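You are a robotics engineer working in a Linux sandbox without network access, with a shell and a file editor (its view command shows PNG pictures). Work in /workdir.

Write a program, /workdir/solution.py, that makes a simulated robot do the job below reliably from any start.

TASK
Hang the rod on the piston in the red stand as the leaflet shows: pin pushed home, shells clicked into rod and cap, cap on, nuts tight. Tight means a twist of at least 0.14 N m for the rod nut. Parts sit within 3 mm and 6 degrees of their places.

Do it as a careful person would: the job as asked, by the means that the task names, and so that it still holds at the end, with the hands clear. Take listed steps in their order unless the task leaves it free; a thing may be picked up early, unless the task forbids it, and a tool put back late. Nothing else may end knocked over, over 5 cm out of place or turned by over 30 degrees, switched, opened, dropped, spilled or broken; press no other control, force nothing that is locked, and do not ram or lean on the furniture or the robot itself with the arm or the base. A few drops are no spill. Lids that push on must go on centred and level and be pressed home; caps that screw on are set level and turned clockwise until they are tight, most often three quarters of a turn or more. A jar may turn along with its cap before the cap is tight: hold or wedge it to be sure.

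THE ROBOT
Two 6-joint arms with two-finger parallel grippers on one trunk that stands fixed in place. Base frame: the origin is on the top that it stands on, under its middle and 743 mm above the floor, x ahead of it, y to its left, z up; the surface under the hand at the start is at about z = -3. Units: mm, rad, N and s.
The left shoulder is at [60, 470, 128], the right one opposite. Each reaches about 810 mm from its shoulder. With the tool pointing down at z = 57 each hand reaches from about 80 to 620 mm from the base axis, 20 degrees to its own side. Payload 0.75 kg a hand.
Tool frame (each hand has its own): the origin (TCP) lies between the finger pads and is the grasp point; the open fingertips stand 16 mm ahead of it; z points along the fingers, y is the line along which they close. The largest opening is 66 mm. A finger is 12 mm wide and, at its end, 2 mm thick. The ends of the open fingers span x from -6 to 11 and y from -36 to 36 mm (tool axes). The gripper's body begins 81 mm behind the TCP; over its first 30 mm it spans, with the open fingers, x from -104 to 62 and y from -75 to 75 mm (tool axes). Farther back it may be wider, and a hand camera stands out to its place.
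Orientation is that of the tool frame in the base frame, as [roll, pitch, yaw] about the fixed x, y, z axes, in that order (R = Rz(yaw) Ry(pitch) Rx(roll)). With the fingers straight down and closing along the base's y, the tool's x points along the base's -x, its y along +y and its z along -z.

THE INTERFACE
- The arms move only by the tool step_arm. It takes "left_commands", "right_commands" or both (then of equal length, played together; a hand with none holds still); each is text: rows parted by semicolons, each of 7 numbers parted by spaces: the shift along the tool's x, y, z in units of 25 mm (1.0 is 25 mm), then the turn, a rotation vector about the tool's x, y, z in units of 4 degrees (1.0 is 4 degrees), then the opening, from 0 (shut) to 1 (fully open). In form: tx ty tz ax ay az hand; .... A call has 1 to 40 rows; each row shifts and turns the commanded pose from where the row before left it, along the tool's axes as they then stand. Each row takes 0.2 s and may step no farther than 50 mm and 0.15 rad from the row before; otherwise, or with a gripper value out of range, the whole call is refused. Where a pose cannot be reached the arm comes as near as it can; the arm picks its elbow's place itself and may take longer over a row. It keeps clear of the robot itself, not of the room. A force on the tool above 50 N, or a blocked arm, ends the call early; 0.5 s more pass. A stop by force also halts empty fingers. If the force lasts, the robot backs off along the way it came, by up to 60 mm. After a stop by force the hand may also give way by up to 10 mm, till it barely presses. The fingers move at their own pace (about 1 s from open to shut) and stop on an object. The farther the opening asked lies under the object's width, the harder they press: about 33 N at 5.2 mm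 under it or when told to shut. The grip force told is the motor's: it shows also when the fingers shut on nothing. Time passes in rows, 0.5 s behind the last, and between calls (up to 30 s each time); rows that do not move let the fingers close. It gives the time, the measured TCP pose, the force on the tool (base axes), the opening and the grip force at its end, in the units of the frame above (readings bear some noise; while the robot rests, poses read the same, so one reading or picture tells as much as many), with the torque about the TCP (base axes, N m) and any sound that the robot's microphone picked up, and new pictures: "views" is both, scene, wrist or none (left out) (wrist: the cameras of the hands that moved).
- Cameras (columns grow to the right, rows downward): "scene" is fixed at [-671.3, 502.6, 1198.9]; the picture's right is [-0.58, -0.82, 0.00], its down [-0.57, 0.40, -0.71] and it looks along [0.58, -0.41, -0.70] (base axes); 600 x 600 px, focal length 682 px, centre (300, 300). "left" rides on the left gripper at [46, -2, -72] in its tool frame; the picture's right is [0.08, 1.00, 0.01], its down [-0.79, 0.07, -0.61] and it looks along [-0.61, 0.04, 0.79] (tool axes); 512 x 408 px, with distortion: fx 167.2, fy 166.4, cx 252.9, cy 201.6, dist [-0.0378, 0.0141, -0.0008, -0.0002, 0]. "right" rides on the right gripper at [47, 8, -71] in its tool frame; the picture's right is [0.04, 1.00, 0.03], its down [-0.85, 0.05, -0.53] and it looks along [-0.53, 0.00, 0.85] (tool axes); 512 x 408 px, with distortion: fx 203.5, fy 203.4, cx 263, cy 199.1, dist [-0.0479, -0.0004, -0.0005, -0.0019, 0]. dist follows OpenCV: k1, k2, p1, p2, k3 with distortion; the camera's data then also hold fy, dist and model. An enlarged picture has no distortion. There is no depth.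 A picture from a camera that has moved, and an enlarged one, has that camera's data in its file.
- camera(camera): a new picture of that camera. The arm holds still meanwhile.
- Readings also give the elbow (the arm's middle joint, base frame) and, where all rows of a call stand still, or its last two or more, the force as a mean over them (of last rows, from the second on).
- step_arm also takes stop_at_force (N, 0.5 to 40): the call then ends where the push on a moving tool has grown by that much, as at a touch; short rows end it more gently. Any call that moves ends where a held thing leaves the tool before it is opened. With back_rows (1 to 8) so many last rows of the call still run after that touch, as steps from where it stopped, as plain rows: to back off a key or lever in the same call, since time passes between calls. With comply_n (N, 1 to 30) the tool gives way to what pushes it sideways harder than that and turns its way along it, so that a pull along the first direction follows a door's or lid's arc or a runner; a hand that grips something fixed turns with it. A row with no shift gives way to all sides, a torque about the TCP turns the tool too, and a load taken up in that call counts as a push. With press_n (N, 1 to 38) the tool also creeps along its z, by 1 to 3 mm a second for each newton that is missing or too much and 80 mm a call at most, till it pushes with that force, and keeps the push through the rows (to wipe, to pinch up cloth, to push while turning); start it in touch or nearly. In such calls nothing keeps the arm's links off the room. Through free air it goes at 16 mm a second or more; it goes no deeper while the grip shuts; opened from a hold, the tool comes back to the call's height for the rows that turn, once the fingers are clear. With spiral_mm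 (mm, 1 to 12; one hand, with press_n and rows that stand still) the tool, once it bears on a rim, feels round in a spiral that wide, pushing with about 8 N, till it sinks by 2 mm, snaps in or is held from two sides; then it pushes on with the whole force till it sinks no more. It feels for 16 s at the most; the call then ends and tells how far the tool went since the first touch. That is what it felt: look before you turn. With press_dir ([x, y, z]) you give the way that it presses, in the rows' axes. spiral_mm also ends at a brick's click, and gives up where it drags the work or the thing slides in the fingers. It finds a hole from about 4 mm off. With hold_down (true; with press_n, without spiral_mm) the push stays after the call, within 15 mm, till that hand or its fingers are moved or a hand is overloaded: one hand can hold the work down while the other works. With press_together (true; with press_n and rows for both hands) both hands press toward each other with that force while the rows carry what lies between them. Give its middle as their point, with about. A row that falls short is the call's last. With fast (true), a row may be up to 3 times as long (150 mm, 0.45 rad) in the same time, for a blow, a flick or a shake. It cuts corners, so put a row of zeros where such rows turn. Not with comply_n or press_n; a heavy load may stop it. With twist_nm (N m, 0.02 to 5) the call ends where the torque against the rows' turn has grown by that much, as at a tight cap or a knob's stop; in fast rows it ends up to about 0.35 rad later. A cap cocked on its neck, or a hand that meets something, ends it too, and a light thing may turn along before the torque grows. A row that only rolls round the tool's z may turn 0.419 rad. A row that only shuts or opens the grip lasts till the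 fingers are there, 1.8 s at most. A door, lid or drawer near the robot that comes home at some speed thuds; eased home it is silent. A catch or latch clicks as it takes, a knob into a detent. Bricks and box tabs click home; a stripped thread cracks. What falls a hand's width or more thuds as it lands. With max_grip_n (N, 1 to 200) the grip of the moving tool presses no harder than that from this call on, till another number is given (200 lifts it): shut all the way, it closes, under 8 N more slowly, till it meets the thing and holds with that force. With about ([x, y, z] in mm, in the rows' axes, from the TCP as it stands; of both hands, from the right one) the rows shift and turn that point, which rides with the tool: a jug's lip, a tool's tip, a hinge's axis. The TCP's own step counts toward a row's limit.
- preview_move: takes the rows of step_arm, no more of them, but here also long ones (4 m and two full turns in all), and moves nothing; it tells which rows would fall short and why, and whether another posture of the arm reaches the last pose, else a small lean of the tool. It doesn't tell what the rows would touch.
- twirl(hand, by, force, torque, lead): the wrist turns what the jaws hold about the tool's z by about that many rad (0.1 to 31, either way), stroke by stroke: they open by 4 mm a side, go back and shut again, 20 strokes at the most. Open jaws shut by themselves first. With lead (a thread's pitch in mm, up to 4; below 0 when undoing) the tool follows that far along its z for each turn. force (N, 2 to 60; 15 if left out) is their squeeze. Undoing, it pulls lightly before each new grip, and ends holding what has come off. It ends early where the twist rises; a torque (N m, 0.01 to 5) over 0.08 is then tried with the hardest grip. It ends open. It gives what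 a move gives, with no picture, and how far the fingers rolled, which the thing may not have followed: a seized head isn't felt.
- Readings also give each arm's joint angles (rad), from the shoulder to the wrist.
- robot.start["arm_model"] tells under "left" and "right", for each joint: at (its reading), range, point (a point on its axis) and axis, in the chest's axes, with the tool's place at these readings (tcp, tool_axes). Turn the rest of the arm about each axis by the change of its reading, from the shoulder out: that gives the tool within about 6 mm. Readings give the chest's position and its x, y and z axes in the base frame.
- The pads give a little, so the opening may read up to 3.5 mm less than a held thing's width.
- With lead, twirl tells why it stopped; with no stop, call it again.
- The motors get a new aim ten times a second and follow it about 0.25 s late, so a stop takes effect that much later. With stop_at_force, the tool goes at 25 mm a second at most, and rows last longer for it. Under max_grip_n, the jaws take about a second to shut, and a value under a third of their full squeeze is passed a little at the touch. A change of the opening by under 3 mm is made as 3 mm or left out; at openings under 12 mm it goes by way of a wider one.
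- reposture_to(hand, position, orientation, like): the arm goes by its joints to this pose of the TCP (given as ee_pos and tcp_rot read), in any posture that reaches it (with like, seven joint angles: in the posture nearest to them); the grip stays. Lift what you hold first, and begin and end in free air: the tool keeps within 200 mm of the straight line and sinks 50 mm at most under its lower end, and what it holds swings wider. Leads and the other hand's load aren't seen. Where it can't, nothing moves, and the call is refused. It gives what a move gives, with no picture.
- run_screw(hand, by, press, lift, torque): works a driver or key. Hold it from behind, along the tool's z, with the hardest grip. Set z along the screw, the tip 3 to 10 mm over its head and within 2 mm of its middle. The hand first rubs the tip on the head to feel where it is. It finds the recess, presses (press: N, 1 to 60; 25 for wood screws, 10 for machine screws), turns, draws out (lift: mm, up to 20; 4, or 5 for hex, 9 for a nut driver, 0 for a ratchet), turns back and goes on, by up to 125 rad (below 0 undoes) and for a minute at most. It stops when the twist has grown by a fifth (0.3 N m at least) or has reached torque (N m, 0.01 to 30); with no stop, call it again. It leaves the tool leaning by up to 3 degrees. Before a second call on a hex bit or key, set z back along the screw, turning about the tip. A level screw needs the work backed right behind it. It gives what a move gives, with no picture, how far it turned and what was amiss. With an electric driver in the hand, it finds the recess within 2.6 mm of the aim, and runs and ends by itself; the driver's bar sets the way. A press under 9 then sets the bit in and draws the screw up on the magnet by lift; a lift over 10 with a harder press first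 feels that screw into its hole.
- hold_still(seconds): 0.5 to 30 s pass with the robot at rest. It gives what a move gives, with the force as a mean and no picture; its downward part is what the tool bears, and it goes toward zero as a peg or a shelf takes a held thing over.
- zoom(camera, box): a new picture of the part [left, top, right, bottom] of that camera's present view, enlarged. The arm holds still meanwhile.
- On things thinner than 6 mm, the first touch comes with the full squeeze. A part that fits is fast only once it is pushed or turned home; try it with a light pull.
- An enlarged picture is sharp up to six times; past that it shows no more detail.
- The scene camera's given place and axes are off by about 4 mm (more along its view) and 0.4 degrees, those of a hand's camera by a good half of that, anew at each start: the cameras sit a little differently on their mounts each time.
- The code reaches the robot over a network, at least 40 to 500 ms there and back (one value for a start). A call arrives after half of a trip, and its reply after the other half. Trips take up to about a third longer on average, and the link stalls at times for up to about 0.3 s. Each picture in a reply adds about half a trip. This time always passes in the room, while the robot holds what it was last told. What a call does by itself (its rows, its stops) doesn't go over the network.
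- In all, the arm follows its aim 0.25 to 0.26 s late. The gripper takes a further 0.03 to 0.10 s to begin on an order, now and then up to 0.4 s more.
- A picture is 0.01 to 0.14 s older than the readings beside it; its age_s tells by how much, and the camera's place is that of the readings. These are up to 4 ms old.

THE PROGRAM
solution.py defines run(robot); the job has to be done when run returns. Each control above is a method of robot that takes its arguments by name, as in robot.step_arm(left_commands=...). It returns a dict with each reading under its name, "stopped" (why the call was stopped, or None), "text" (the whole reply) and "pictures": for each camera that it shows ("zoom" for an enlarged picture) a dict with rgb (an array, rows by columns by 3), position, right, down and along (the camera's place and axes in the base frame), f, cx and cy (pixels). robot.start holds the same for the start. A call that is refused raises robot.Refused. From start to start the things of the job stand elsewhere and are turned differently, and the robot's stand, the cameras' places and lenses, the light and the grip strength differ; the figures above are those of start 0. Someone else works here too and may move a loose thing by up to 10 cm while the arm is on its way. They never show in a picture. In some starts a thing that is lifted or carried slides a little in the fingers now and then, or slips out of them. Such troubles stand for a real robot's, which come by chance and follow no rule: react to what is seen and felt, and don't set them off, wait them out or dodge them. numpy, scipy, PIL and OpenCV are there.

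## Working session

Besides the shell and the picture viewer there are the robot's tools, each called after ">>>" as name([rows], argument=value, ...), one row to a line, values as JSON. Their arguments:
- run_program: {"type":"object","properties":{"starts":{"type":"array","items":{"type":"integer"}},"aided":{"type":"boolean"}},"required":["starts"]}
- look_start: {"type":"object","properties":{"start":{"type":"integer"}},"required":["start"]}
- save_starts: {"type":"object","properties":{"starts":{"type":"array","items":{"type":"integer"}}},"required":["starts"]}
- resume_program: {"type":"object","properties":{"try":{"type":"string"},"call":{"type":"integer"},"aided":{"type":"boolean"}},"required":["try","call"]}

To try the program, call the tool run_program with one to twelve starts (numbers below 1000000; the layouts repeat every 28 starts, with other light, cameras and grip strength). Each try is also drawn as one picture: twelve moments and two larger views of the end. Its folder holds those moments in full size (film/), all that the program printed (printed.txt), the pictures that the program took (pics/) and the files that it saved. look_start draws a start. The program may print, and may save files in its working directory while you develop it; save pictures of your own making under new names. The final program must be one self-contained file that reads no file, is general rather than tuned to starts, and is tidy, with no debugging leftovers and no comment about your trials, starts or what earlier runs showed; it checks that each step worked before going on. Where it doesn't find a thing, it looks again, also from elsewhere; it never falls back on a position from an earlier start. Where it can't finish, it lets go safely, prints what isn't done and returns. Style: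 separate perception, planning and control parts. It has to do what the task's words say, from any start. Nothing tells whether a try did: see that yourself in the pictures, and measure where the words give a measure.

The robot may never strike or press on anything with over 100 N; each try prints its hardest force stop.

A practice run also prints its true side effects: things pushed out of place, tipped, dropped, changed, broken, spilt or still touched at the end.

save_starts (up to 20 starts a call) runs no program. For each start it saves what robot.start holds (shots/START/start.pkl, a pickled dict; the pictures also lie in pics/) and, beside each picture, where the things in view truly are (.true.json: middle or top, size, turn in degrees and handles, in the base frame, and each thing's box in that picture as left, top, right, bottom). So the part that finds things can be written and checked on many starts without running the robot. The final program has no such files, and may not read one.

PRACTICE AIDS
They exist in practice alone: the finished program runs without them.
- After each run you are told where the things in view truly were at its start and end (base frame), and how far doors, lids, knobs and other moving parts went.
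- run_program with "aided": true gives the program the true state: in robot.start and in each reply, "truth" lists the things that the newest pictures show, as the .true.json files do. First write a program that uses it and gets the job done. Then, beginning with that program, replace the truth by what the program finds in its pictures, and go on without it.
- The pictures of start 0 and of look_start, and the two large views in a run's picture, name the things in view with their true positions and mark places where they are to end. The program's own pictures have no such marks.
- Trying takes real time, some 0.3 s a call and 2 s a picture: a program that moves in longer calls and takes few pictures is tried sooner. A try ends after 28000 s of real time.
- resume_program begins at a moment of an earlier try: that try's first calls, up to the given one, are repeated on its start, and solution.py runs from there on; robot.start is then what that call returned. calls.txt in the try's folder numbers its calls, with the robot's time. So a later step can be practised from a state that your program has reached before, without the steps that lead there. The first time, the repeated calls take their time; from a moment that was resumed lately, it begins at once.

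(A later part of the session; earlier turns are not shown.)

View /workdir/runs/063_start289/fit040.jpg

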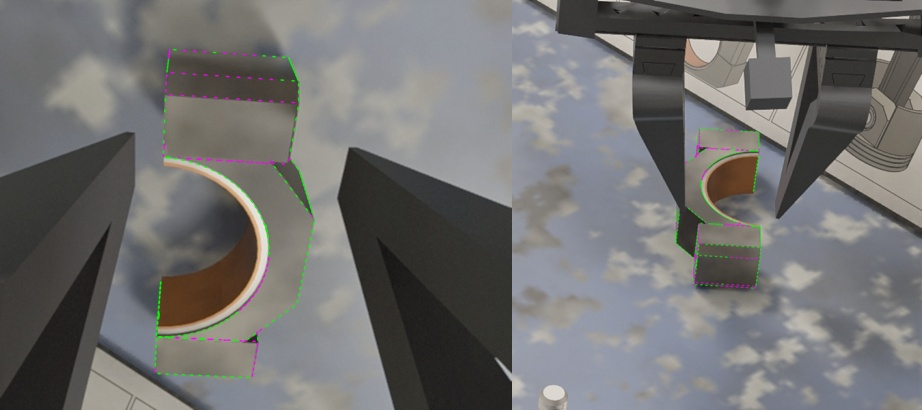

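```bash
cd /workdir; ls src; wc -l src/*; ls runs | tail -15
```

```text
00_head.py
10_view.py
11_shapes.py
12_edges.py
13_parts.py
14_search.py
20_kinematics.py
21_calibration.py
22_space.py
23_grasps.py
24_planner.py
30_arm.py
31_hand.py
32_cell.py
33_scout.py
34_handling.py
35_nuts.py
36_job.py
   102 src/00_head.py
   230 src/10_view.py
   118 src/11_shapes.py
   137 src/12_edges.py
   262 src/13_parts.py
   135 src/14_search.py
    84 src/20_kinematics.py
   101 src/21_calibration.py
   210 src/22_space.py
    87 src/23_grasps.py
   226 src/24_planner.py
   141 src/30_arm.py
   128 src/31_hand.py
   264 src/32_cell.py
   161 src/33_scout.py
   172 src/34_handling.py
    87 src/35_nuts.py
   426 src/36_job.py
  3071 total
061_start280
061_start281
061_start282
062_start273
062_start283
062_start284
062_start285
062_start287
062_start288
062_start289
062_start290
062_start291
062_start292
062_start293
063_start289
```

```bash
cd /workdir; cat src/23_grasps.py
```

```text
SPARE = 6  # mm between each open finger and a part, as a rule
Grasp = namedtuple('Grasp', 'T width cost spare', defaults=[SPARE])  # T: the tool's pose in the part's frame


def pinches(part, point, approach, closing, width, cost=0., spare=SPARE):
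    """The two grasps that put the fingertips at a point of a part, given for size 1."""
    return [Grasp(frame(approach, side * closing, np.array(point) * part.size) @ shift(-TIP),
                  width * part.size, cost, spare) for side in (1, -1)]


def all_round(part, grasps):
    """The grasps, on every side on which the part is the same."""
    return [grasp._replace(T=twin @ grasp.T) for grasp in grasps for twin in part.twins]


def leaning(axis, degrees):
    """Straight down, but turned about an axis."""
    return rot(axis, degrees * DEG) @ -EZ


def fitting_grasps(part):
    """Grasps with which a part can be put in its place."""
    if part.name == 'rod':
        groups = [pinches(part, (0, 0, 94), leaning(0, lean), EX, 20.8, lean / 40) for lean in (0, 15, 30)]
    elif part.name == 'pin':
        groups = [pinches(part, 4 * leaning(1, -lean) - 9 * EX, leaning(1, -lean), EY, 2 * PIN_RADIUS, lean / 60)
                  for lean in (0, 10, 20, 30)]
    elif part.name == 'shell':
        groups = [pinches(part, (0, 20.5, -7.5), leaning(0, lean), EX, 19, abs(lean) / 20) for lean in (0, 20, -20, 40)]
        groups += [pinches(part, 22.7 * leaning(0, lean), leaning(0, lean), EX, 19, 7 + lean / 10) for lean in (0, 20)]
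    elif part.name == 'cap':
        groups = [pinches(part, -24 * EZ, -leaning(0, lean), EX, 20.9, lean / 30) for lean in (0, 20)]
    else:
        groups = [pinches(part, 5.2 * EZ, leaning(0, lean), EX, 12.3, lean / 3, 4.5) for lean in range(0, 25, 6)]
    return sum(groups, [])


def lifting_grasps(part):
    """Further grasps, good for passing a part to the other hand or for putting it down anew."""
    if part.name == 'rod':
        groups = [pinches(part, (-3, 0, 72), leaning(1, 90 + lean), EY, 25.7, cost)
                  for lean, cost in ((0, 0), (20, 0.7), (-15, 0.5), (40, 5), (-40, 5))]
        groups += [pinches(part, (0, -13, 72), -EY, EX, 17.9, 6.)]
    elif part.name == 'pin':
        groups = [pinches(part, 4 * leaning(1, lean) + 9 * EX, leaning(1, lean), EY, 2 * PIN_RADIUS, cost)
                  for lean, cost in ((15, 0), (30, 0), (45, 1))]
    elif part.name == 'shell':
        groups = [pinches(part, (x, 0, z), leaning(1, lean), EY, 2 * SHELL_RADIUS, 1.)
                  for lean, x, z in ((0, 0, -7), (45, -3.5, -6), (90, -6, -3), (135, -2, -5.5))]
        groups += [pinches(part, (-2, 0, -21.75), -EX, EZ, 2.6, 2.), pinches(part, (0, 21.5, -4), -EZ, EY, 2.4, 3.)]
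    elif part.name == 'cap':
        groups = [pinches(part, (0, 27, -17), leaning(0, lean), EX, 20.7, abs(lean) / 60) for lean in (0, -20, -40, 20)]
        groups += [pinches(part, (-5, 30 * side, -11.8), -EX, EZ, LUG_HEIGHT, 1.) for side in (1, -1)]
    else:
        groups = [pinches(part, 6.5 * EZ + 2.5 * leaning(1, lean), leaning(1, lean), EY, 14.6, 2.) for lean in (45, 90, 135)]
        groups += [pinches(part, 4.5 * EZ, R @ leaning(0, lean), R[:, 0], 13.8, lean / 30, 4)
                   for lean in (15, 30, 45, 55) for R in (rot(2, angle * DEG) for angle in (0, 15, 30, 45))]
    return sum(groups, [])


def skirt_grasps(piston, width):
    """Grasps of the piston's skirt in which fingers that are so far apart keep clear of its rim and its bosses."""
    fingers = np.vstack([finger_solid(side, width, 1.5).edges[:, 0] for side in (-1, 1)])
    groups = [pinches(piston, R @ (0, 35.5, 59.5), R @ leaning(1, lean), R[:, 1], 6)
              for lean in range(-60, 61, 10) for R in (rot(2, angle * DEG) for angle in range(-24, 25, 8))]
    return [grasp for grasp in sum(groups, []) if not piston.shape.holds(apply(raised(grasp.T, -1.5), fingers)).any()]


def hooks(nut):
    """Tool poses, in a nut's frame, in which a corner of the shut fingers dips into its hole."""
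    return [shift((NUT_HEIGHT * nut.size - 2) * EZ) @ turn(2, angle * DEG) @ turn(0, tilt * DEG)
            @ frame(leaning(1, side * lean), EY) @ shift(-TIP + 5 * side * EX)
            for angle in range(0, 360, 15) for tilt in (0, 25, -25) for lean in (20, 35) for side in (1, -1)]


def backed(T, distance):
    """A tool pose drawn back along the fingers."""
    return T @ shift(-distance * EZ)


def raised(T, height):
    return shift(height * EZ) @ T


def screwed(T, angle):
    """A nut's pose after a clockwise turn on its thread."""
    return T @ pose(rot(2, -angle), -angle / (2 * np.pi) * PITCH * EZ)
```

```bash
cd /workdir; cat src/13_parts.py; cat src/00_head.py
```

```text
# Measures of a kit of size 1. Each part's x runs along the pin; z points from the piston to the nuts.
BORE_HEIGHT, BOSS_FACE = 41.9, 30.9
ROD_LENGTH, STUD_OFFSET, STUD_TOP = 124.5, 30.35, 157.6
PIN_HALF, PIN_RADIUS = 29.9, 9.45
SHELL_RADIUS, LUG_HEIGHT, CAP_HEIGHT = 22.8, 23.6, 30.7
NUT_HEIGHT, PITCH = 12.1, 1.25
PLATE_HEIGHT, PIN_REST_HEIGHT = 12., 21.5


def both_sides(solids):
    return [solid for side in (-1, 1) for solid in solids(side)]


def stand_solids():
    """The stand, from the bench up."""
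    jaw = [(49.8, 91.7), (49.8, 109.5), (16.7, 109.5), (13.7, 106.5), (13.7, 97.6)]
    return [Prism(2, (1.4, 10.55), oblong(-54.7, 54.7, -74.6, 74.6)),
            Prism(2, (11.3, 22.8), arc(46.3), arc(38.9))] + both_sides(lambda s: [
                Prism(0, (-12, 12), [(s * y, z) for y, z in jaw]),
                Prism(2, (11.3, 109.5), oblong(-11.8, 11.8, 49.9 * s, 61.65 * s)),
                *[Prism(2, (13.4, 17.7), hexagon(5.05, (x, 63.7 * s))) for x in (-43.8, 43.8)]])


def piston_solids():
    """The piston's bosses and skirt, placed like the stand."""
    return both_sides(lambda s: [
        Prism(0, (11.7 * s, BOSS_FACE * s), mirrored([(20.85, 27.2), (20.85, 51.7), (11.05, 58.35)]),
              arc(10.75, centre=(0, BORE_HEIGHT))),
        Prism(2, (27.2, 65.7), arc(37.9, 37.5 * s, 142.5 * s) + arc(33.7, 142.5 * s, 37.5 * s))])


def circlip_solids():
    """The opening in the circlip, in the piston's frame. The pin goes in along +x and stops there."""
    return [Prism(0, (BOSS_FACE + 1.2, BOSS_FACE + 1.35), arc(7.55, centre=(0, BORE_HEIGHT)))]


def rod_solids():
    """The rod, from the middle of its small end."""
    big_end = [(13.7, 90.8), (22.8, 96.3), (37.9, 108.5), (37.9, ROD_LENGTH)] + arc(22.85, 0, -90, (0, ROD_LENGTH))
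    return [Prism(0, (-11.05, 11.05), arc(13.05), arc(10.6)),
            Prism(0, (-10.4, 10.4), mirrored(big_end)),
            Prism(0, (-3, 3), mirrored([(7.05, 11), (10.7, 90.8)]))] + both_sides(lambda s: [
                Prism(0, (-8.95, 8.95), [(7.05 * s, 11), (10 * s, 9), (13.7 * s, 90.8), (10.7 * s, 90.8)]),
                Prism(2, (ROD_LENGTH, 142.5), arc(3.8, centre=(0, STUD_OFFSET * s))),
                Prism(2, (142.5, 156.6), arc(3.8, centre=(0, STUD_OFFSET * s)))])


def pin_solids(height=0.):
    outside, chamfer, inside = (arc(radius, centre=(0, height)) for radius in (PIN_RADIUS, 8.47, 5.3))
    return [Prism(0, (-28.95, 28.95), outside), Prism(0, (-PIN_HALF, PIN_HALF), chamfer, inside)]


def shell_solids():
    """A shell, from the middle of its circle, open toward +z."""
    return [Prism(0, (-9.5, 9.5), arc(SHELL_RADIUS, 0, -180) + arc(20.7, -180, 0))]


def cap_solids():
    """The cap, placed like a shell."""
    ring = mirrored([(11.1, -CAP_HEIGHT), (22.9, -20.5)] + arc(22.85, 0, -90))
    return [Prism(0, (-10.45, 10.45), ring)] + both_sides(lambda s: [
        Prism(2, (-LUG_HEIGHT, 0), mirrored([(10.35, 22.9 * s), (10.35, 35 * s), (6.9, 37.75 * s)]),
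              arc(4.2, centre=(0, STUD_OFFSET * s)))])


def nut_solids():
    """A nut, from the underside of its flange. The fingers find it narrowest along x."""
    return [Prism(2, (0, 1.5), arc(7.55), arc(4.1)), Prism(2, (1.5, NUT_HEIGHT), arc(6.9)[::4], arc(4.1))]


def box_solid(low, high):
    return Hull(corners(low, high))


def leaflet_solids():
    """The leaning sheet and its foot, from the middle of their common edge; the reader looks along +x."""
    return [Hull([(x + d, y, z) for x, z in ((0, 0), (147, 260)) for d in (0, 2) for y in (-206, 206)]),
            box_solid((0, -206, 0), (189, 206, 1))]


def tray_solids():
    return [box_solid((-19.9, -48.2, 0), (19.9, 48.2, 2.7))] + both_sides(lambda s: [
        box_solid((-11.6, 24.2 * s, 2.7), (11.6, 38 * s, 13.1)), box_solid((-11.6, 38.8 * s, 2.7), (11.6, 45.6 * s, 18.8))])


def cradle_solids():
    return [box_solid((-12, -80, 0), (12, 80, 2.7))] + both_sides(lambda s: [
        Prism(0, (-6, 6), np.add(mirrored([(24.7, 2.7), (24.7, 27), (21.7, 27), (0, 5.1)]), (42.4 * s, 0)))])


def pin_rest_solids():
    return [box_solid((-35, -18, 0), (35, 18, 2.7))] + both_sides(lambda s: [
        Prism(0, (18 * s, 26 * s), mirrored([(11, 2.7), (11, 16.2), (8, 16.2), (0, 8.2)]))])


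def finger_solid(side, width=0., margin=0.):
    """The front of a finger in the tool's frame."""
    outline = [(-1.6 - margin, 15.35 + margin, -0.15, 1.5), (8.5 + margin, 15.35 + margin, -0.15, 1.5),
               (17 + margin, -28, 4.45, 21), (-17.9 - margin, -28, 4.45, 21)]
    return Hull([(x, side * (width / 2 + y), z) for x, z, inner, outer in outline
                 for y in (inner - margin / 2, outer + margin)])


TIP = np.array([3.45, 0, 15.35])
FINGERS = {side: Shape(finger_solid(side, margin=0.8),
                       Hull([(x, side * y, z) for x, z in ((-19, -28), (19, -28), (29, -44), (29, -75), (-28, -75),
                                                           (-28, -50)) for y in (4.5, 27)])) for side in (-1, 1)}
PALM = Shape(box_solid((-20, -77, -102), (20, 77, -73)), box_solid((-116, -23, -140), (13, 23, -94)),
             box_solid((-35, -35, -220), (35, 35, -133)))
HAND_CAMERA = Shape(box_solid((-10, -10, -20), (10, 30, -1)))
LINK = Shape(box_solid((-35, -35, -72), (35, 35, 330)))
ARM_BASE = Shape(box_solid((-200, -100, -20), (100, 100, 60)))
TURRET = Shape(Prism(2, (0, 80), arc(70)))
MAST = Shape(Prism(2, (0, 500), arc(18)))
MAST_POSE = frame([-156, 0, 470], EY, [0, 0, 100])
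MAST_HEAD = Shape(Prism(2, (570, 725), arc(20, centre=(-157, 0))),
                  Hull(apply(pose(rot(1, 50 * DEG), [-113, 0, 677]), corners((-39, -54, -27), (39, 54, 27)))))
MAST_FOOT = Shape(Prism(2, (0, 1), arc(55.3)), Prism(2, (1, 45), arc(50)), box_solid((-34, -34, 45), (34, 34, 64.5)),
                  Prism(2, (64.5, 85), arc(32)), box_solid((-22, -22, 91), (22, 22, 101.5)))


class Part:
    """A thing on the bench and where it was last known to be."""

    def __init__(self, name, solids, weight=0., balance=(0, 0, 0), twins=(), rests=()):
        self.name, self.solids = name, solids
        self.twins = [np.eye(4), *twins]  # turns after which it looks the same
        self.rests = list(rests) or [np.eye(4)]  # the ways in which it can lie, the most usual first
        self.unit_load = weight, np.array(balance, float)
        self.T, self.base, self.seat = None, None, None
        self.origins = []  # the poses from which it has been picked up
        self.lost = True  # it has to be looked for before it can be used
        self.resize(1.)

    def resize(self, size):
        self.size, self.shape = size, Shape(*self.solids, size=size)
        self.weight, self.balance = self.unit_load[0] * size ** 3, self.unit_load[1] * size
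        self.extent, points = norm(self.shape.high - self.shape.low), self.shape.edges[:, 0]
        self.outline = points[np.unique(np.round(points / 9), axis=0, return_index=True)[1]]

    def corners(self):
        return apply(self.T, self.shape.corners)

    def middle(self):
        return apply(self.T, self.shape.middle)

    def lying(self, rest, height=0.):
        """Its pose when it lies in one of its ways, with its middle over the origin."""
        x, y, _ = apply(rest, self.shape.middle)
        return shift([-x, -y, height - apply(rest, self.shape.edges[:, 0])[:, 2].min()]) @ rest

    def ways(self, count=None):
        """Its poses in the most usual ways to lie, on the bench and on a plate or a rest."""
        return [self.lying(rest, height) for rest in self.rests[:count] for height in (0, PLATE_HEIGHT * self.size)]

    def leanings(self):
        """Its poses when it leans on something, at all the tilts that differ by some mm."""
        ups = unit(np.random.default_rng(0).standard_normal((3000, 3)))
        heights = np.array([ups @ apply(twin, self.outline - self.shape.middle).T for twin in self.twins])
        distances, poses = np.where(np.ptp(heights[0], axis=1) < 125, np.inf, 0), []
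        while distances.max() > 2 + self.extent / 70:
            farthest = distances.argmax()
            poses.append(self.lying(inv(frame(ups[farthest], EY))))
            distances = np.minimum(distances, np.std(heights - heights[0, farthest], axis=2).min(0))
        return poses

    def offset(self, T):
        """Its shift and turn from pose T, in the axes of that pose."""
        return min((untwist(inv(T) @ self.T @ twin) for twin in self.twins), key=lambda x: norm(x[3:]))

    def found(self, T, base=None):
        """Notes its pose, and the part with which it moves from now on, if any."""
        self.T, self.lost, self.base, self.seat = T, False, base, base and inv(base.T) @ T


def lying_spread(T, length, angle):
    """The doubt in a pose, along its own axes, for a thing that can only have slid over the bench."""
    upright = np.abs(T[2, :3]) > 0.7
    return np.r_[np.where(upright, 0.5, length), np.where(upright, angle, 0.02)]


def resemblance(part, fit):
    """How well a fit suits a part. Many things have the edges of a shell, so its lining has to be copper, too."""
    if part.name != 'shell':
        return fit.score
    lining, copper = part.size * np.array([(x, *point) for x in (-6, 0, 6) for point in arc(20.3, -165, -15)]), []
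    for view in fit.views:
        points = apply(fit.T, lining[~part.shape.blocks(lining, apply(inv(fit.T), view.T[:3, 3]))])
        pixels = view.project(points[~view.hidden(points, part.shape)]).round().astype(int)
        copper += [view.rgb[row, column, 0] > 1.5 * view.rgb[row, column, 2] for column, row in pixels[view.holds(pixels)]]
    return fit.score * (0.72 if len(copper) < 8 else 0.85 if np.mean(copper) > 0.2 else 0.4)


def merit(part, fit):
    """How far a search can believe a fit. A few long lines must not pass for a part."""
    return resemblance(part, fit) * min(1, 1.35 * fit.weakest() / (fit.score + 1e-6))


def buried(shape, T, bodies, share=0.03):
    """Whether more than a share of a body at pose T reaches into other bodies, which are given as (shape, pose)."""
    points, inside = apply(T, shape.edges[::3, 0]), 0
    for other, place in bodies:
        local = apply(inv(place), points)
        local = local[np.all((other.low < local) & (local < other.high), axis=1)]
        inside += len(local) and other.holds(local).sum()
    return inside > share * len(points)


def measure(part, views, T, spread, slack, pivot=None):
    """Fits a part near pose T, or farther off if that suits it clearly better. A part that does not show is lost."""
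    fit = Fit(part.shape, views, T, spread, slack, pivot)
    for factor in (2, 4):
        if fit.score < SURE:
            wider = Fit(part.shape, views, T, factor * np.array(spread), slack, pivot)
            wider = Fit(part.shape, views, wider.T, spread, slack, pivot)
            fit = wider if wider.score > fit.score + 0.03 else fit
    if resemblance(part, fit) < CLEAR:
        part.lost = True
        raise Failed(f'the {part.name} is not where it should be')
    return fit


class Kit:
    """The parts of the job. They all come in one size."""

    def __init__(self):
        half_turn = [turn(2, np.pi)]
        upright, flat, overturned = (turn(1, angle * DEG) for angle in (0, 90, 180))
        self.size = 1.
        self.leaflet = Part('leaflet', leaflet_solids())
        self.tray = Part('tray', tray_solids(), twins=half_turn)
        self.cradle = Part('cradle', cradle_solids(), twins=half_turn)
        self.pin_rest = Part('pin rest', pin_rest_solids(), twins=half_turn)
        self.stand = Part('stand', stand_solids(), twins=half_turn)
        self.piston = Part('piston', piston_solids(), twins=half_turn)
        self.rod = Part('rod', rod_solids(), 3.5, (0, 0, 78), half_turn, [flat])
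        self.pin = Part('pin', pin_solids(), 0.9, rests=[upright, flat],
                        twins=[turn(2, i * np.pi) @ turn(0, i // 2 * 15 * DEG) for i in range(1, 48)])
        self.cap = Part('cap', cap_solids(), 1.6, (0, 0, -17), half_turn, [upright, flat, overturned, turn(0, np.pi / 2)])
        self.shells = [Part('shell', shell_solids(), 0.2, (0, 0, -14), half_turn, [upright, flat, overturned])
                       for _ in range(2)]
        self.nuts = [Part('nut', nut_solids(), 0.1, (0, 0, 6), [turn(2, i * np.pi / 3) for i in range(1, 6)],
                          [upright, flat, overturned]) for _ in range(2)]
        self.fixed = [self.stand, self.piston, self.tray, self.cradle, self.pin_rest]
        self.light = [self.leaflet, self.tray, self.cradle, self.pin_rest]
        self.loose = [self.rod, self.pin, self.cap, *self.shells, *self.nuts]

    def resize(self, size):
        self.size = size
        for part in self.fixed + self.loose:
            part.resize(size)

    def bore(self):
        return self.piston.T @ shift(EZ * BORE_HEIGHT * self.size)

    def big_end(self):
        """The big end's middle in the rod's frame."""
        return shift(EZ * ROD_LENGTH * self.size)

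    def stud(self, side, height=STUD_TOP):
        """A place on a stud in the rod's frame."""
        return shift(np.array([0, side * STUD_OFFSET, height]) * self.size)
"""Hangs a connecting rod on a piston: rod, pin, shells, cap and nuts.

PERCEPTION  locates the cameras on the bench's own speckle and fits edge models of the parts.
PLANNING    holds the arms' kinematics, their calibration, clearances and the choice of grasps.
CONTROL     drives the soft joints and carries out the leaflet's steps, checking each one.

Lengths are in mm and angles in rad. Poses are 4 x 4 matrices in the base frame.
"""
import contextlib
import copy
import itertools
from collections import namedtuple

import cv2
import numpy as np
from scipy.optimize import least_squares
from scipy.spatial import ConvexHull
from scipy.spatial.distance import cdist
from scipy.spatial.transform import Rotation

HANDS = ('left', 'right')
EX, EY, EZ = np.eye(3)
DEG = np.pi / 180
MAX_WIDTH = 66.5


class Failed(Exception):
    """A step did not work out."""


def require(condition, complaint):
    if not condition:
        raise Failed(complaint)


def rot(axis, angle):
    """Rotation matrix about the x (0), y (1) or z (2) axis."""
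    c, s = np.cos(angle), np.sin(angle)
    i, j = (axis + 1) % 3, (axis + 2) % 3
    R = np.eye(3)
    R[i, i], R[i, j], R[j, i], R[j, j] = c, -s, s, c
    return R


def pose(R=None, p=(0, 0, 0)):
    T = np.eye(4)
    if R is not None:
        T[:3, :3] = R
    T[:3, 3] = p
    return T


def shift(p):
    return pose(None, p)


def turn(axis, angle):
    return pose(rot(axis, angle))


def inv(T):
    return pose(T[:3, :3].T, -T[:3, :3].T @ T[:3, 3])


def apply(T, points):
    return np.asarray(points, float) @ T[:3, :3].T + T[:3, 3]


def twist(x):
    """Pose from a shift and a rotation vector."""
    return pose(cv2.Rodrigues(np.array(x[3:6], float))[0], x[:3])


def untwist(T):
    return np.r_[T[:3, 3], Rotation.from_matrix(T[:3, :3]).as_rotvec()]


def between(A, B, share):
    """The pose part of the way from A to B."""
    return A @ twist(untwist(inv(A) @ B) * share)


def gap(A, B):
    """Distance and angle between two poses."""
    x = untwist(inv(A) @ B)
    return norm(x[:3]), norm(x[3:])


def norm(v):
    return np.linalg.norm(v, axis=-1)


def unit(v):
    v = np.asarray(v, float)
    return v / np.maximum(norm(v), 1e-12)[..., None]


def frame(z, y, p=(0, 0, 0)):
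    """Pose with the given z axis and its y axis as near to y as can be."""
    z = unit(z)
    x = unit(np.cross(y, z))
    return pose(np.column_stack([x, np.cross(z, x), z]), p)
```

```bash
cd /workdir; cat runs/063_start289/out.txt | cut -c1-220 | tail -80; ls runs/063_start289 | head -80
```

```text
[68 1384s c101] fit2 take_stock stand sc 0.47 [443, 435, 417] [ 0. 0. 0.01 0. -0. -0. ] sl [0.22 0.35 0.15]
[69 1384s c101] fit3 find_circlip piston sc 0.37 [230] [ 0. 0. -0. 0. 0.01 0.02] sl [0.26]
[69 1384s c101] fit4 find_circlip sc 0.49 [38] [ 0.06 0.08 -0.08 0. -0. 0. ] sl [0.13]
[69 1384s c105] STOCK [('leaflet', array([548., 171., 122.])), ('stand', array([137., -14.,  56.])), ('piston', array([137., -14.,  47.])), ('tray', array([ 196., -207.,    8.])), ('cradle', array([  84., -251.,   12.]))
[69 1384s c105] CHECKPOINT 1 call 69
[70 1398s c105] travel right [ 0. -0.35 1.46 -0. 1.84 0. ] [ 318. -467. 367.]
[71 1405s c106] travel left [-1.1 0.06 1.79 0.07 0.97 0.56] [262. 98. 150.]
[75 1410s c106] travel left [-1.61 0.06 2.03 0.89 0.98 0.17] [176. 90. 127.]
[78 1418s c107] travel left [-0.91 0.34 1.39 -0.23 1.4 2.36] [301. 85. 151.]
[81 1428s c107] travel left [-0.43 -0.17 2.66 -1.56 0.78 0.09] [256. 229. 88.]
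[84 1428s c190] TRACK leaflet [65.63 -1.35 1.02 -0.58 0.55 0.49]
[84 1428s c190] TRACK tray [ 0. 0. 0. 0. -0. -0.]
[84 1428s c190] TRACK cradle [ 0. 0. 0. -0. -0. 0.]
[84 1428s c190] TRACK pin rest [0. 0. 0. 0. 0. 0.]
[86 1428s c210] fit5 test cap sc 0.52 [149, 363] [-0.4 -0.42 -0.24 0.16 1.87 -0.28] sl [0.12 0.2 ]
[86 1428s c210] fit6 refit cap sc 0.52 [149, 359] [-0.07 -0.05 -0.01 -0.01 0. -0. ] sl [0.17 0.23]
[86 1428s c210] fit7 test cap sc 0.32 [125, 379] [-0.22 0.51 -6.69 0. -2.39 0.2 ] sl [0.21 0.42]
[86 1428s c210] fit8 refit cap sc 0.32 [125, 380] [ 0.06 -0.05 -0.37 0.02 -0.01 0.01] sl [0.11 0.15]
[86 1428s c210] fit9 test cap sc 0.52 [147, 359] [ 0.08 0.31 -0.13 -0.17 -2. -0.3 ] sl [0.16 0.23]
[86 1428s c210] fit10 refit cap sc 0.52 [147, 359] [ 0.02 0.02 -0.01 -0. -0.01 -0. ] sl [0.19 0.23]
[86 1428s c210] fit11 test cap sc 0.32 [126, 378] [-0.15 -0.37 -6.85 -0. 2.48 0.22] sl [0.19 0.39]
[86 1428s c210] fit12 refit cap sc 0.33 [126, 379] [-0.1 0.05 -0.34 -0.04 0.02 0.02] sl [0.12 0.14]
[88 1428s c211] fit13 test cap sc 0.15 [340, 359] [ 0.53 4.38 -0.47 -0.9 -1.01 2.95] sl [0.24 0.37]
[88 1428s c211] fit14 refit cap sc 0.16 [337, 360] [ 0.3 0.28 -0.05 0.13 -0.58 -0.41] sl [0.18 0.29]
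[88 1428s c211] fit15 test cap sc 0.14 [291, 366] [ 1.06 -1.09 -0.71 4.47 0.78 -2.83] sl [0.15 0.06]
[88 1428s c211] fit16 refit cap sc 0.15 [291, 365] [ 0.1 -0.11 0.06 0.49 0.05 0.06] sl [0.16 0.11]
[88 1428s c211] REFOUND cap [405.51 140.01 9.65] [-1. 0. -0.]
[89 1472s c213] travel left [-0.84 0.5 1.35 0.04 1.28 1.48] [385. 113. 80.]
[93 1474s c213] fit17 sight cap sc 0.52 [295, 359] [ 0.18 0.09 0.2 0.12 -0.08 -0.01] sl [0.31 0.16]
[96 1477s c213] fit18 sight cap sc 0.48 [271, 261] [ 0.01 -0.21 0.05 -0.15 -0.1 -0.03] sl [0.16 0.11]
[97 1480s c213] settle left 0 err [-0.04 0.34 0.71] deg 0.15
[100 1483s c213] push left 3 missing -0.68 e 1.50 err [-0.11 1.1 -0.68] deg 0.30 F [7.0, -6.0, -2.1]
[101 1485s c213] grip cap left dw 0.43
[102 1487s c213]   >> step_arm stopped in row 6 (left hand): the held thing left the tool; the commanded pose is now the measured one
[102 1487s c213] ERROR Failed('the left arm stopped: stopped in row 6 (left hand): the held thing left the tool; the commanded pose is now the measured one') check:1808 < send:1801 < follow:1816 < slide:1890 < pick:2458 
[102 1487s c213]    TRUTH rod[-1 -1 78] y180 t1 pin[0 0 3] y-90 t90 shell[ -1  -2 121] y0 t1
[108 1501s c213] travel left [-0.46 0.22 1.66 -0.4 1.12 -0.04] [422. 213. 138.]
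[113 1508s c214] travel left [-1.06 0.18 1.67 0.49 1.1 -0.3 ] [347. 131. 150.]
[116 1515s c214] travel left [-0.93 0.5 1.08 0.23 1.64 -2.32] [377. 114. 166.]
[119 1524s c215] travel left [ 0.01 -0.36 1.46 -0.01 1.85 0. ] [311. 468. 370.]
[120 1530s c215] travel right [0.71 0.62 1.09 0.69 1.11 2.44] [431. -1. 152.]
[122 1530s c216] TRACK leaflet [ 0. 0. 0. -0. -0. 0.]
[122 1530s c216] TRACK tray [ 0. 0. 0. 0. -0. -0.]
[122 1530s c216] TRACK cradle [ 0. 0. 0. -0. -0. 0.]
[122 1530s c216] TRACK pin rest [0. 0. 0. 0. 0. 0.]
[124 1530s c240] fit19 test cap sc 0.47 [363, 360] [-0.21 0.35 -0.05 -0.06 1.46 0.62] sl [0.04 0.05]
[124 1530s c240] fit20 refit cap sc 0.47 [363, 360] [-0.04 -0.01 0. 0. 0.01 -0.01] sl [0.06 0.06]
[124 1530s c240] fit21 test cap sc 0.27 [400, 377] [-0.15 -0.37 -6.82 -0.21 -1.3 -0.73] sl [0.28 0.35]
[124 1530s c240] fit22 refit cap sc 0.27 [401, 378] [-0.01 0.03 -0.34 -0. -0.2 -0.01] sl [0.16 0.03]
[124 1530s c240] fit23 test cap sc 0.47 [363, 362] [-0.13 -0.32 -0.03 0.07 -1.6 0.47] sl [0.09 0.09]
[124 1530s c240] fit24 refit cap sc 0.47 [363, 360] [-0.04 -0.04 -0.01 0. -0.01 0.01] sl [0.07 0.08]
[124 1530s c241] fit25 test cap sc 0.27 [401, 377] [-0.19 0.32 -6.83 0.2 1.34 -0.57] sl [0.32 0.34]
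[124 1530s c241] fit26 refit cap sc 0.27 [402, 378] [-0.07 0.02 -0.33 0.02 0.28 -0.03] sl [0.18 0.02]
[124 1530s c241] fit27 test cap sc 0.47 [363, 362] [ 0.29 0.33 -0.08 -0.12 1.8 0.5 ] sl [0.11 0.1 ]
[124 1530s c241] fit28 refit cap sc 0.47 [363, 360] [ 0.07 0.06 -0.01 -0.01 0.03 0.01] sl [0.07 0.08]
[124 1530s c241] fit29 test cap sc 0.27 [400, 377] [ 0.36 -0.33 -6.78 -0.27 -1.59 -0.6 ] sl [0.36 0.32]
[124 1530s c241] fit30 refit cap sc 0.27 [401, 378] [ 0.09 -0.04 -0.32 -0. -0.17 -0.02] sl [0.17 0.03]
[126 1530s c241] fit31 test cap sc 0.44 [391, 378] [ 0.1 -1.72 0.98 0.74 0.25 0.01] sl [0.16 0.08]
[126 1530s c242] fit32 refit cap sc 0.44 [391, 378] [-0.03 -0.1 0.05 0. 0. 0. ] sl [0.07 0.04]
[126 1530s c242] fit33 test cap sc 0.21 [390, 381] [-0.12 1.91 -5.89 -2.14 -2.82 -0.2 ] sl [0.1 0.5]
[126 1530s c242] fit34 refit cap sc 0.26 [399, 379] [ 0.02 0.03 -1.97 2.62 2.45 0.02] sl [0.35 0.41]
[128 1530s c242] fit35 test cap sc 0.09 [398, 387] [ 0.01 -0.38 2.53 3.7 -4.34 0.13] sl [0.19 0.21]
[128 1530s c242] fit36 refit cap sc 0.09 [400, 388] [-0.57 -0.15 1.21 0.42 0. 0.55] sl [0.32 0.72]
[128 1530s c242] fit37 test cap sc 0.09 [382, 314] [ 0.37 0.69 0.97 3.63 0.86 -0.65] sl [0.22 0.24]
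[128 1530s c242] fit38 refit cap sc 0.09 [382, 315] [ 0.12 0.01 0.06 0.06 0.09 -0. ] sl [0.19 0.17]
[128 1530s c242] REFOUND cap [405.21 138.06 9.2 ] [-1. 0. -0.01]
[129 1567s c244] travel right [ 0. -0.35 1.46 0.01 1.85 0. ] [ 317. -466. 369.]
[130 1573s c244] travel left [-0.83 0.51 1.33 0.04 1.28 -1.62] [392. 115. 79.]
[134 1574s c244] fit39 sight cap sc 0.52 [353, 331] [-0.26 -0.33 0.14 0.02 -0.39 -0.17] sl [0.16 0.22]
[137 1578s c245] fit40 sight cap sc 0.51 [262, 333] [-0.17 -0.17 -0.09 -0. 0.04 0.04] sl [0.23 0.31]
[139 1582s c245] settle left 1 err [-0.32 0.26 0.37] deg 0.46
[141 1584s c245] push left 2 missing -0.05 e 0.00 err [-0.22 0.36 -0.06] deg 0.19 F [-0.7, 1.1, 1.7]
[142 1585s c245] grip cap left dw 0.43
[143 1587s c245]   >> step_arm stopped in row 6 (left hand): the held thing left the tool; the commanded pose is now the measured one
[143 1587s c245] ERROR Failed('the left arm stopped: stopped in row 6 (left hand): the held thing left the tool; the commanded pose is now the measured one') check:1808 < send:1801 < follow:1816 < slide:1890 < pick:2458 
[143 1587s c245]    TRUTH rod[-1 -1 78] y180 t1 shell[ -1  -2 121] y0 t1
[149 1602s c245] travel left [-0.81 0.02 1.89 0.1 0.79 0.58] [367. 170. 146.]
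[154 1609s c245] travel left [-1.04 -0. 2.04 0.65 0.74 -1.02] [336. 164. 130.]
[157 1617s c246] travel left [-0.15 0.19 2.18 -1.17 1. -0.94] [389. 267. 79.]
[161 1633s c246] travel left [-1.1 0.09 1.82 0.5 1.01 2.8 ] [320. 140. 144.]
ck_1.key
ck_1.pkl
fit001.jpg
fit002.jpg
fit003.jpg
fit004.jpg
fit005.jpg
fit006.jpg
fit007.jpg
fit008.jpg
fit009.jpg
fit010.jpg
fit011.jpg
fit012.jpg
fit013.jpg
fit014.jpg
fit015.jpg
fit016.jpg
fit017.jpg
fit018.jpg
fit019.jpg
fit020.jpg
fit021.jpg
fit022.jpg
fit023.jpg
fit024.jpg
fit025.jpg
fit026.jpg
fit027.jpg
fit028.jpg
fit029.jpg
fit030.jpg
fit031.jpg
fit032.jpg
fit033.jpg
fit034.jpg
fit035.jpg
fit036.jpg
fit037.jpg
fit038.jpg
fit039.jpg
fit040.jpg
log.pkl
out.txt
pics
printed.txt
solution.py
```

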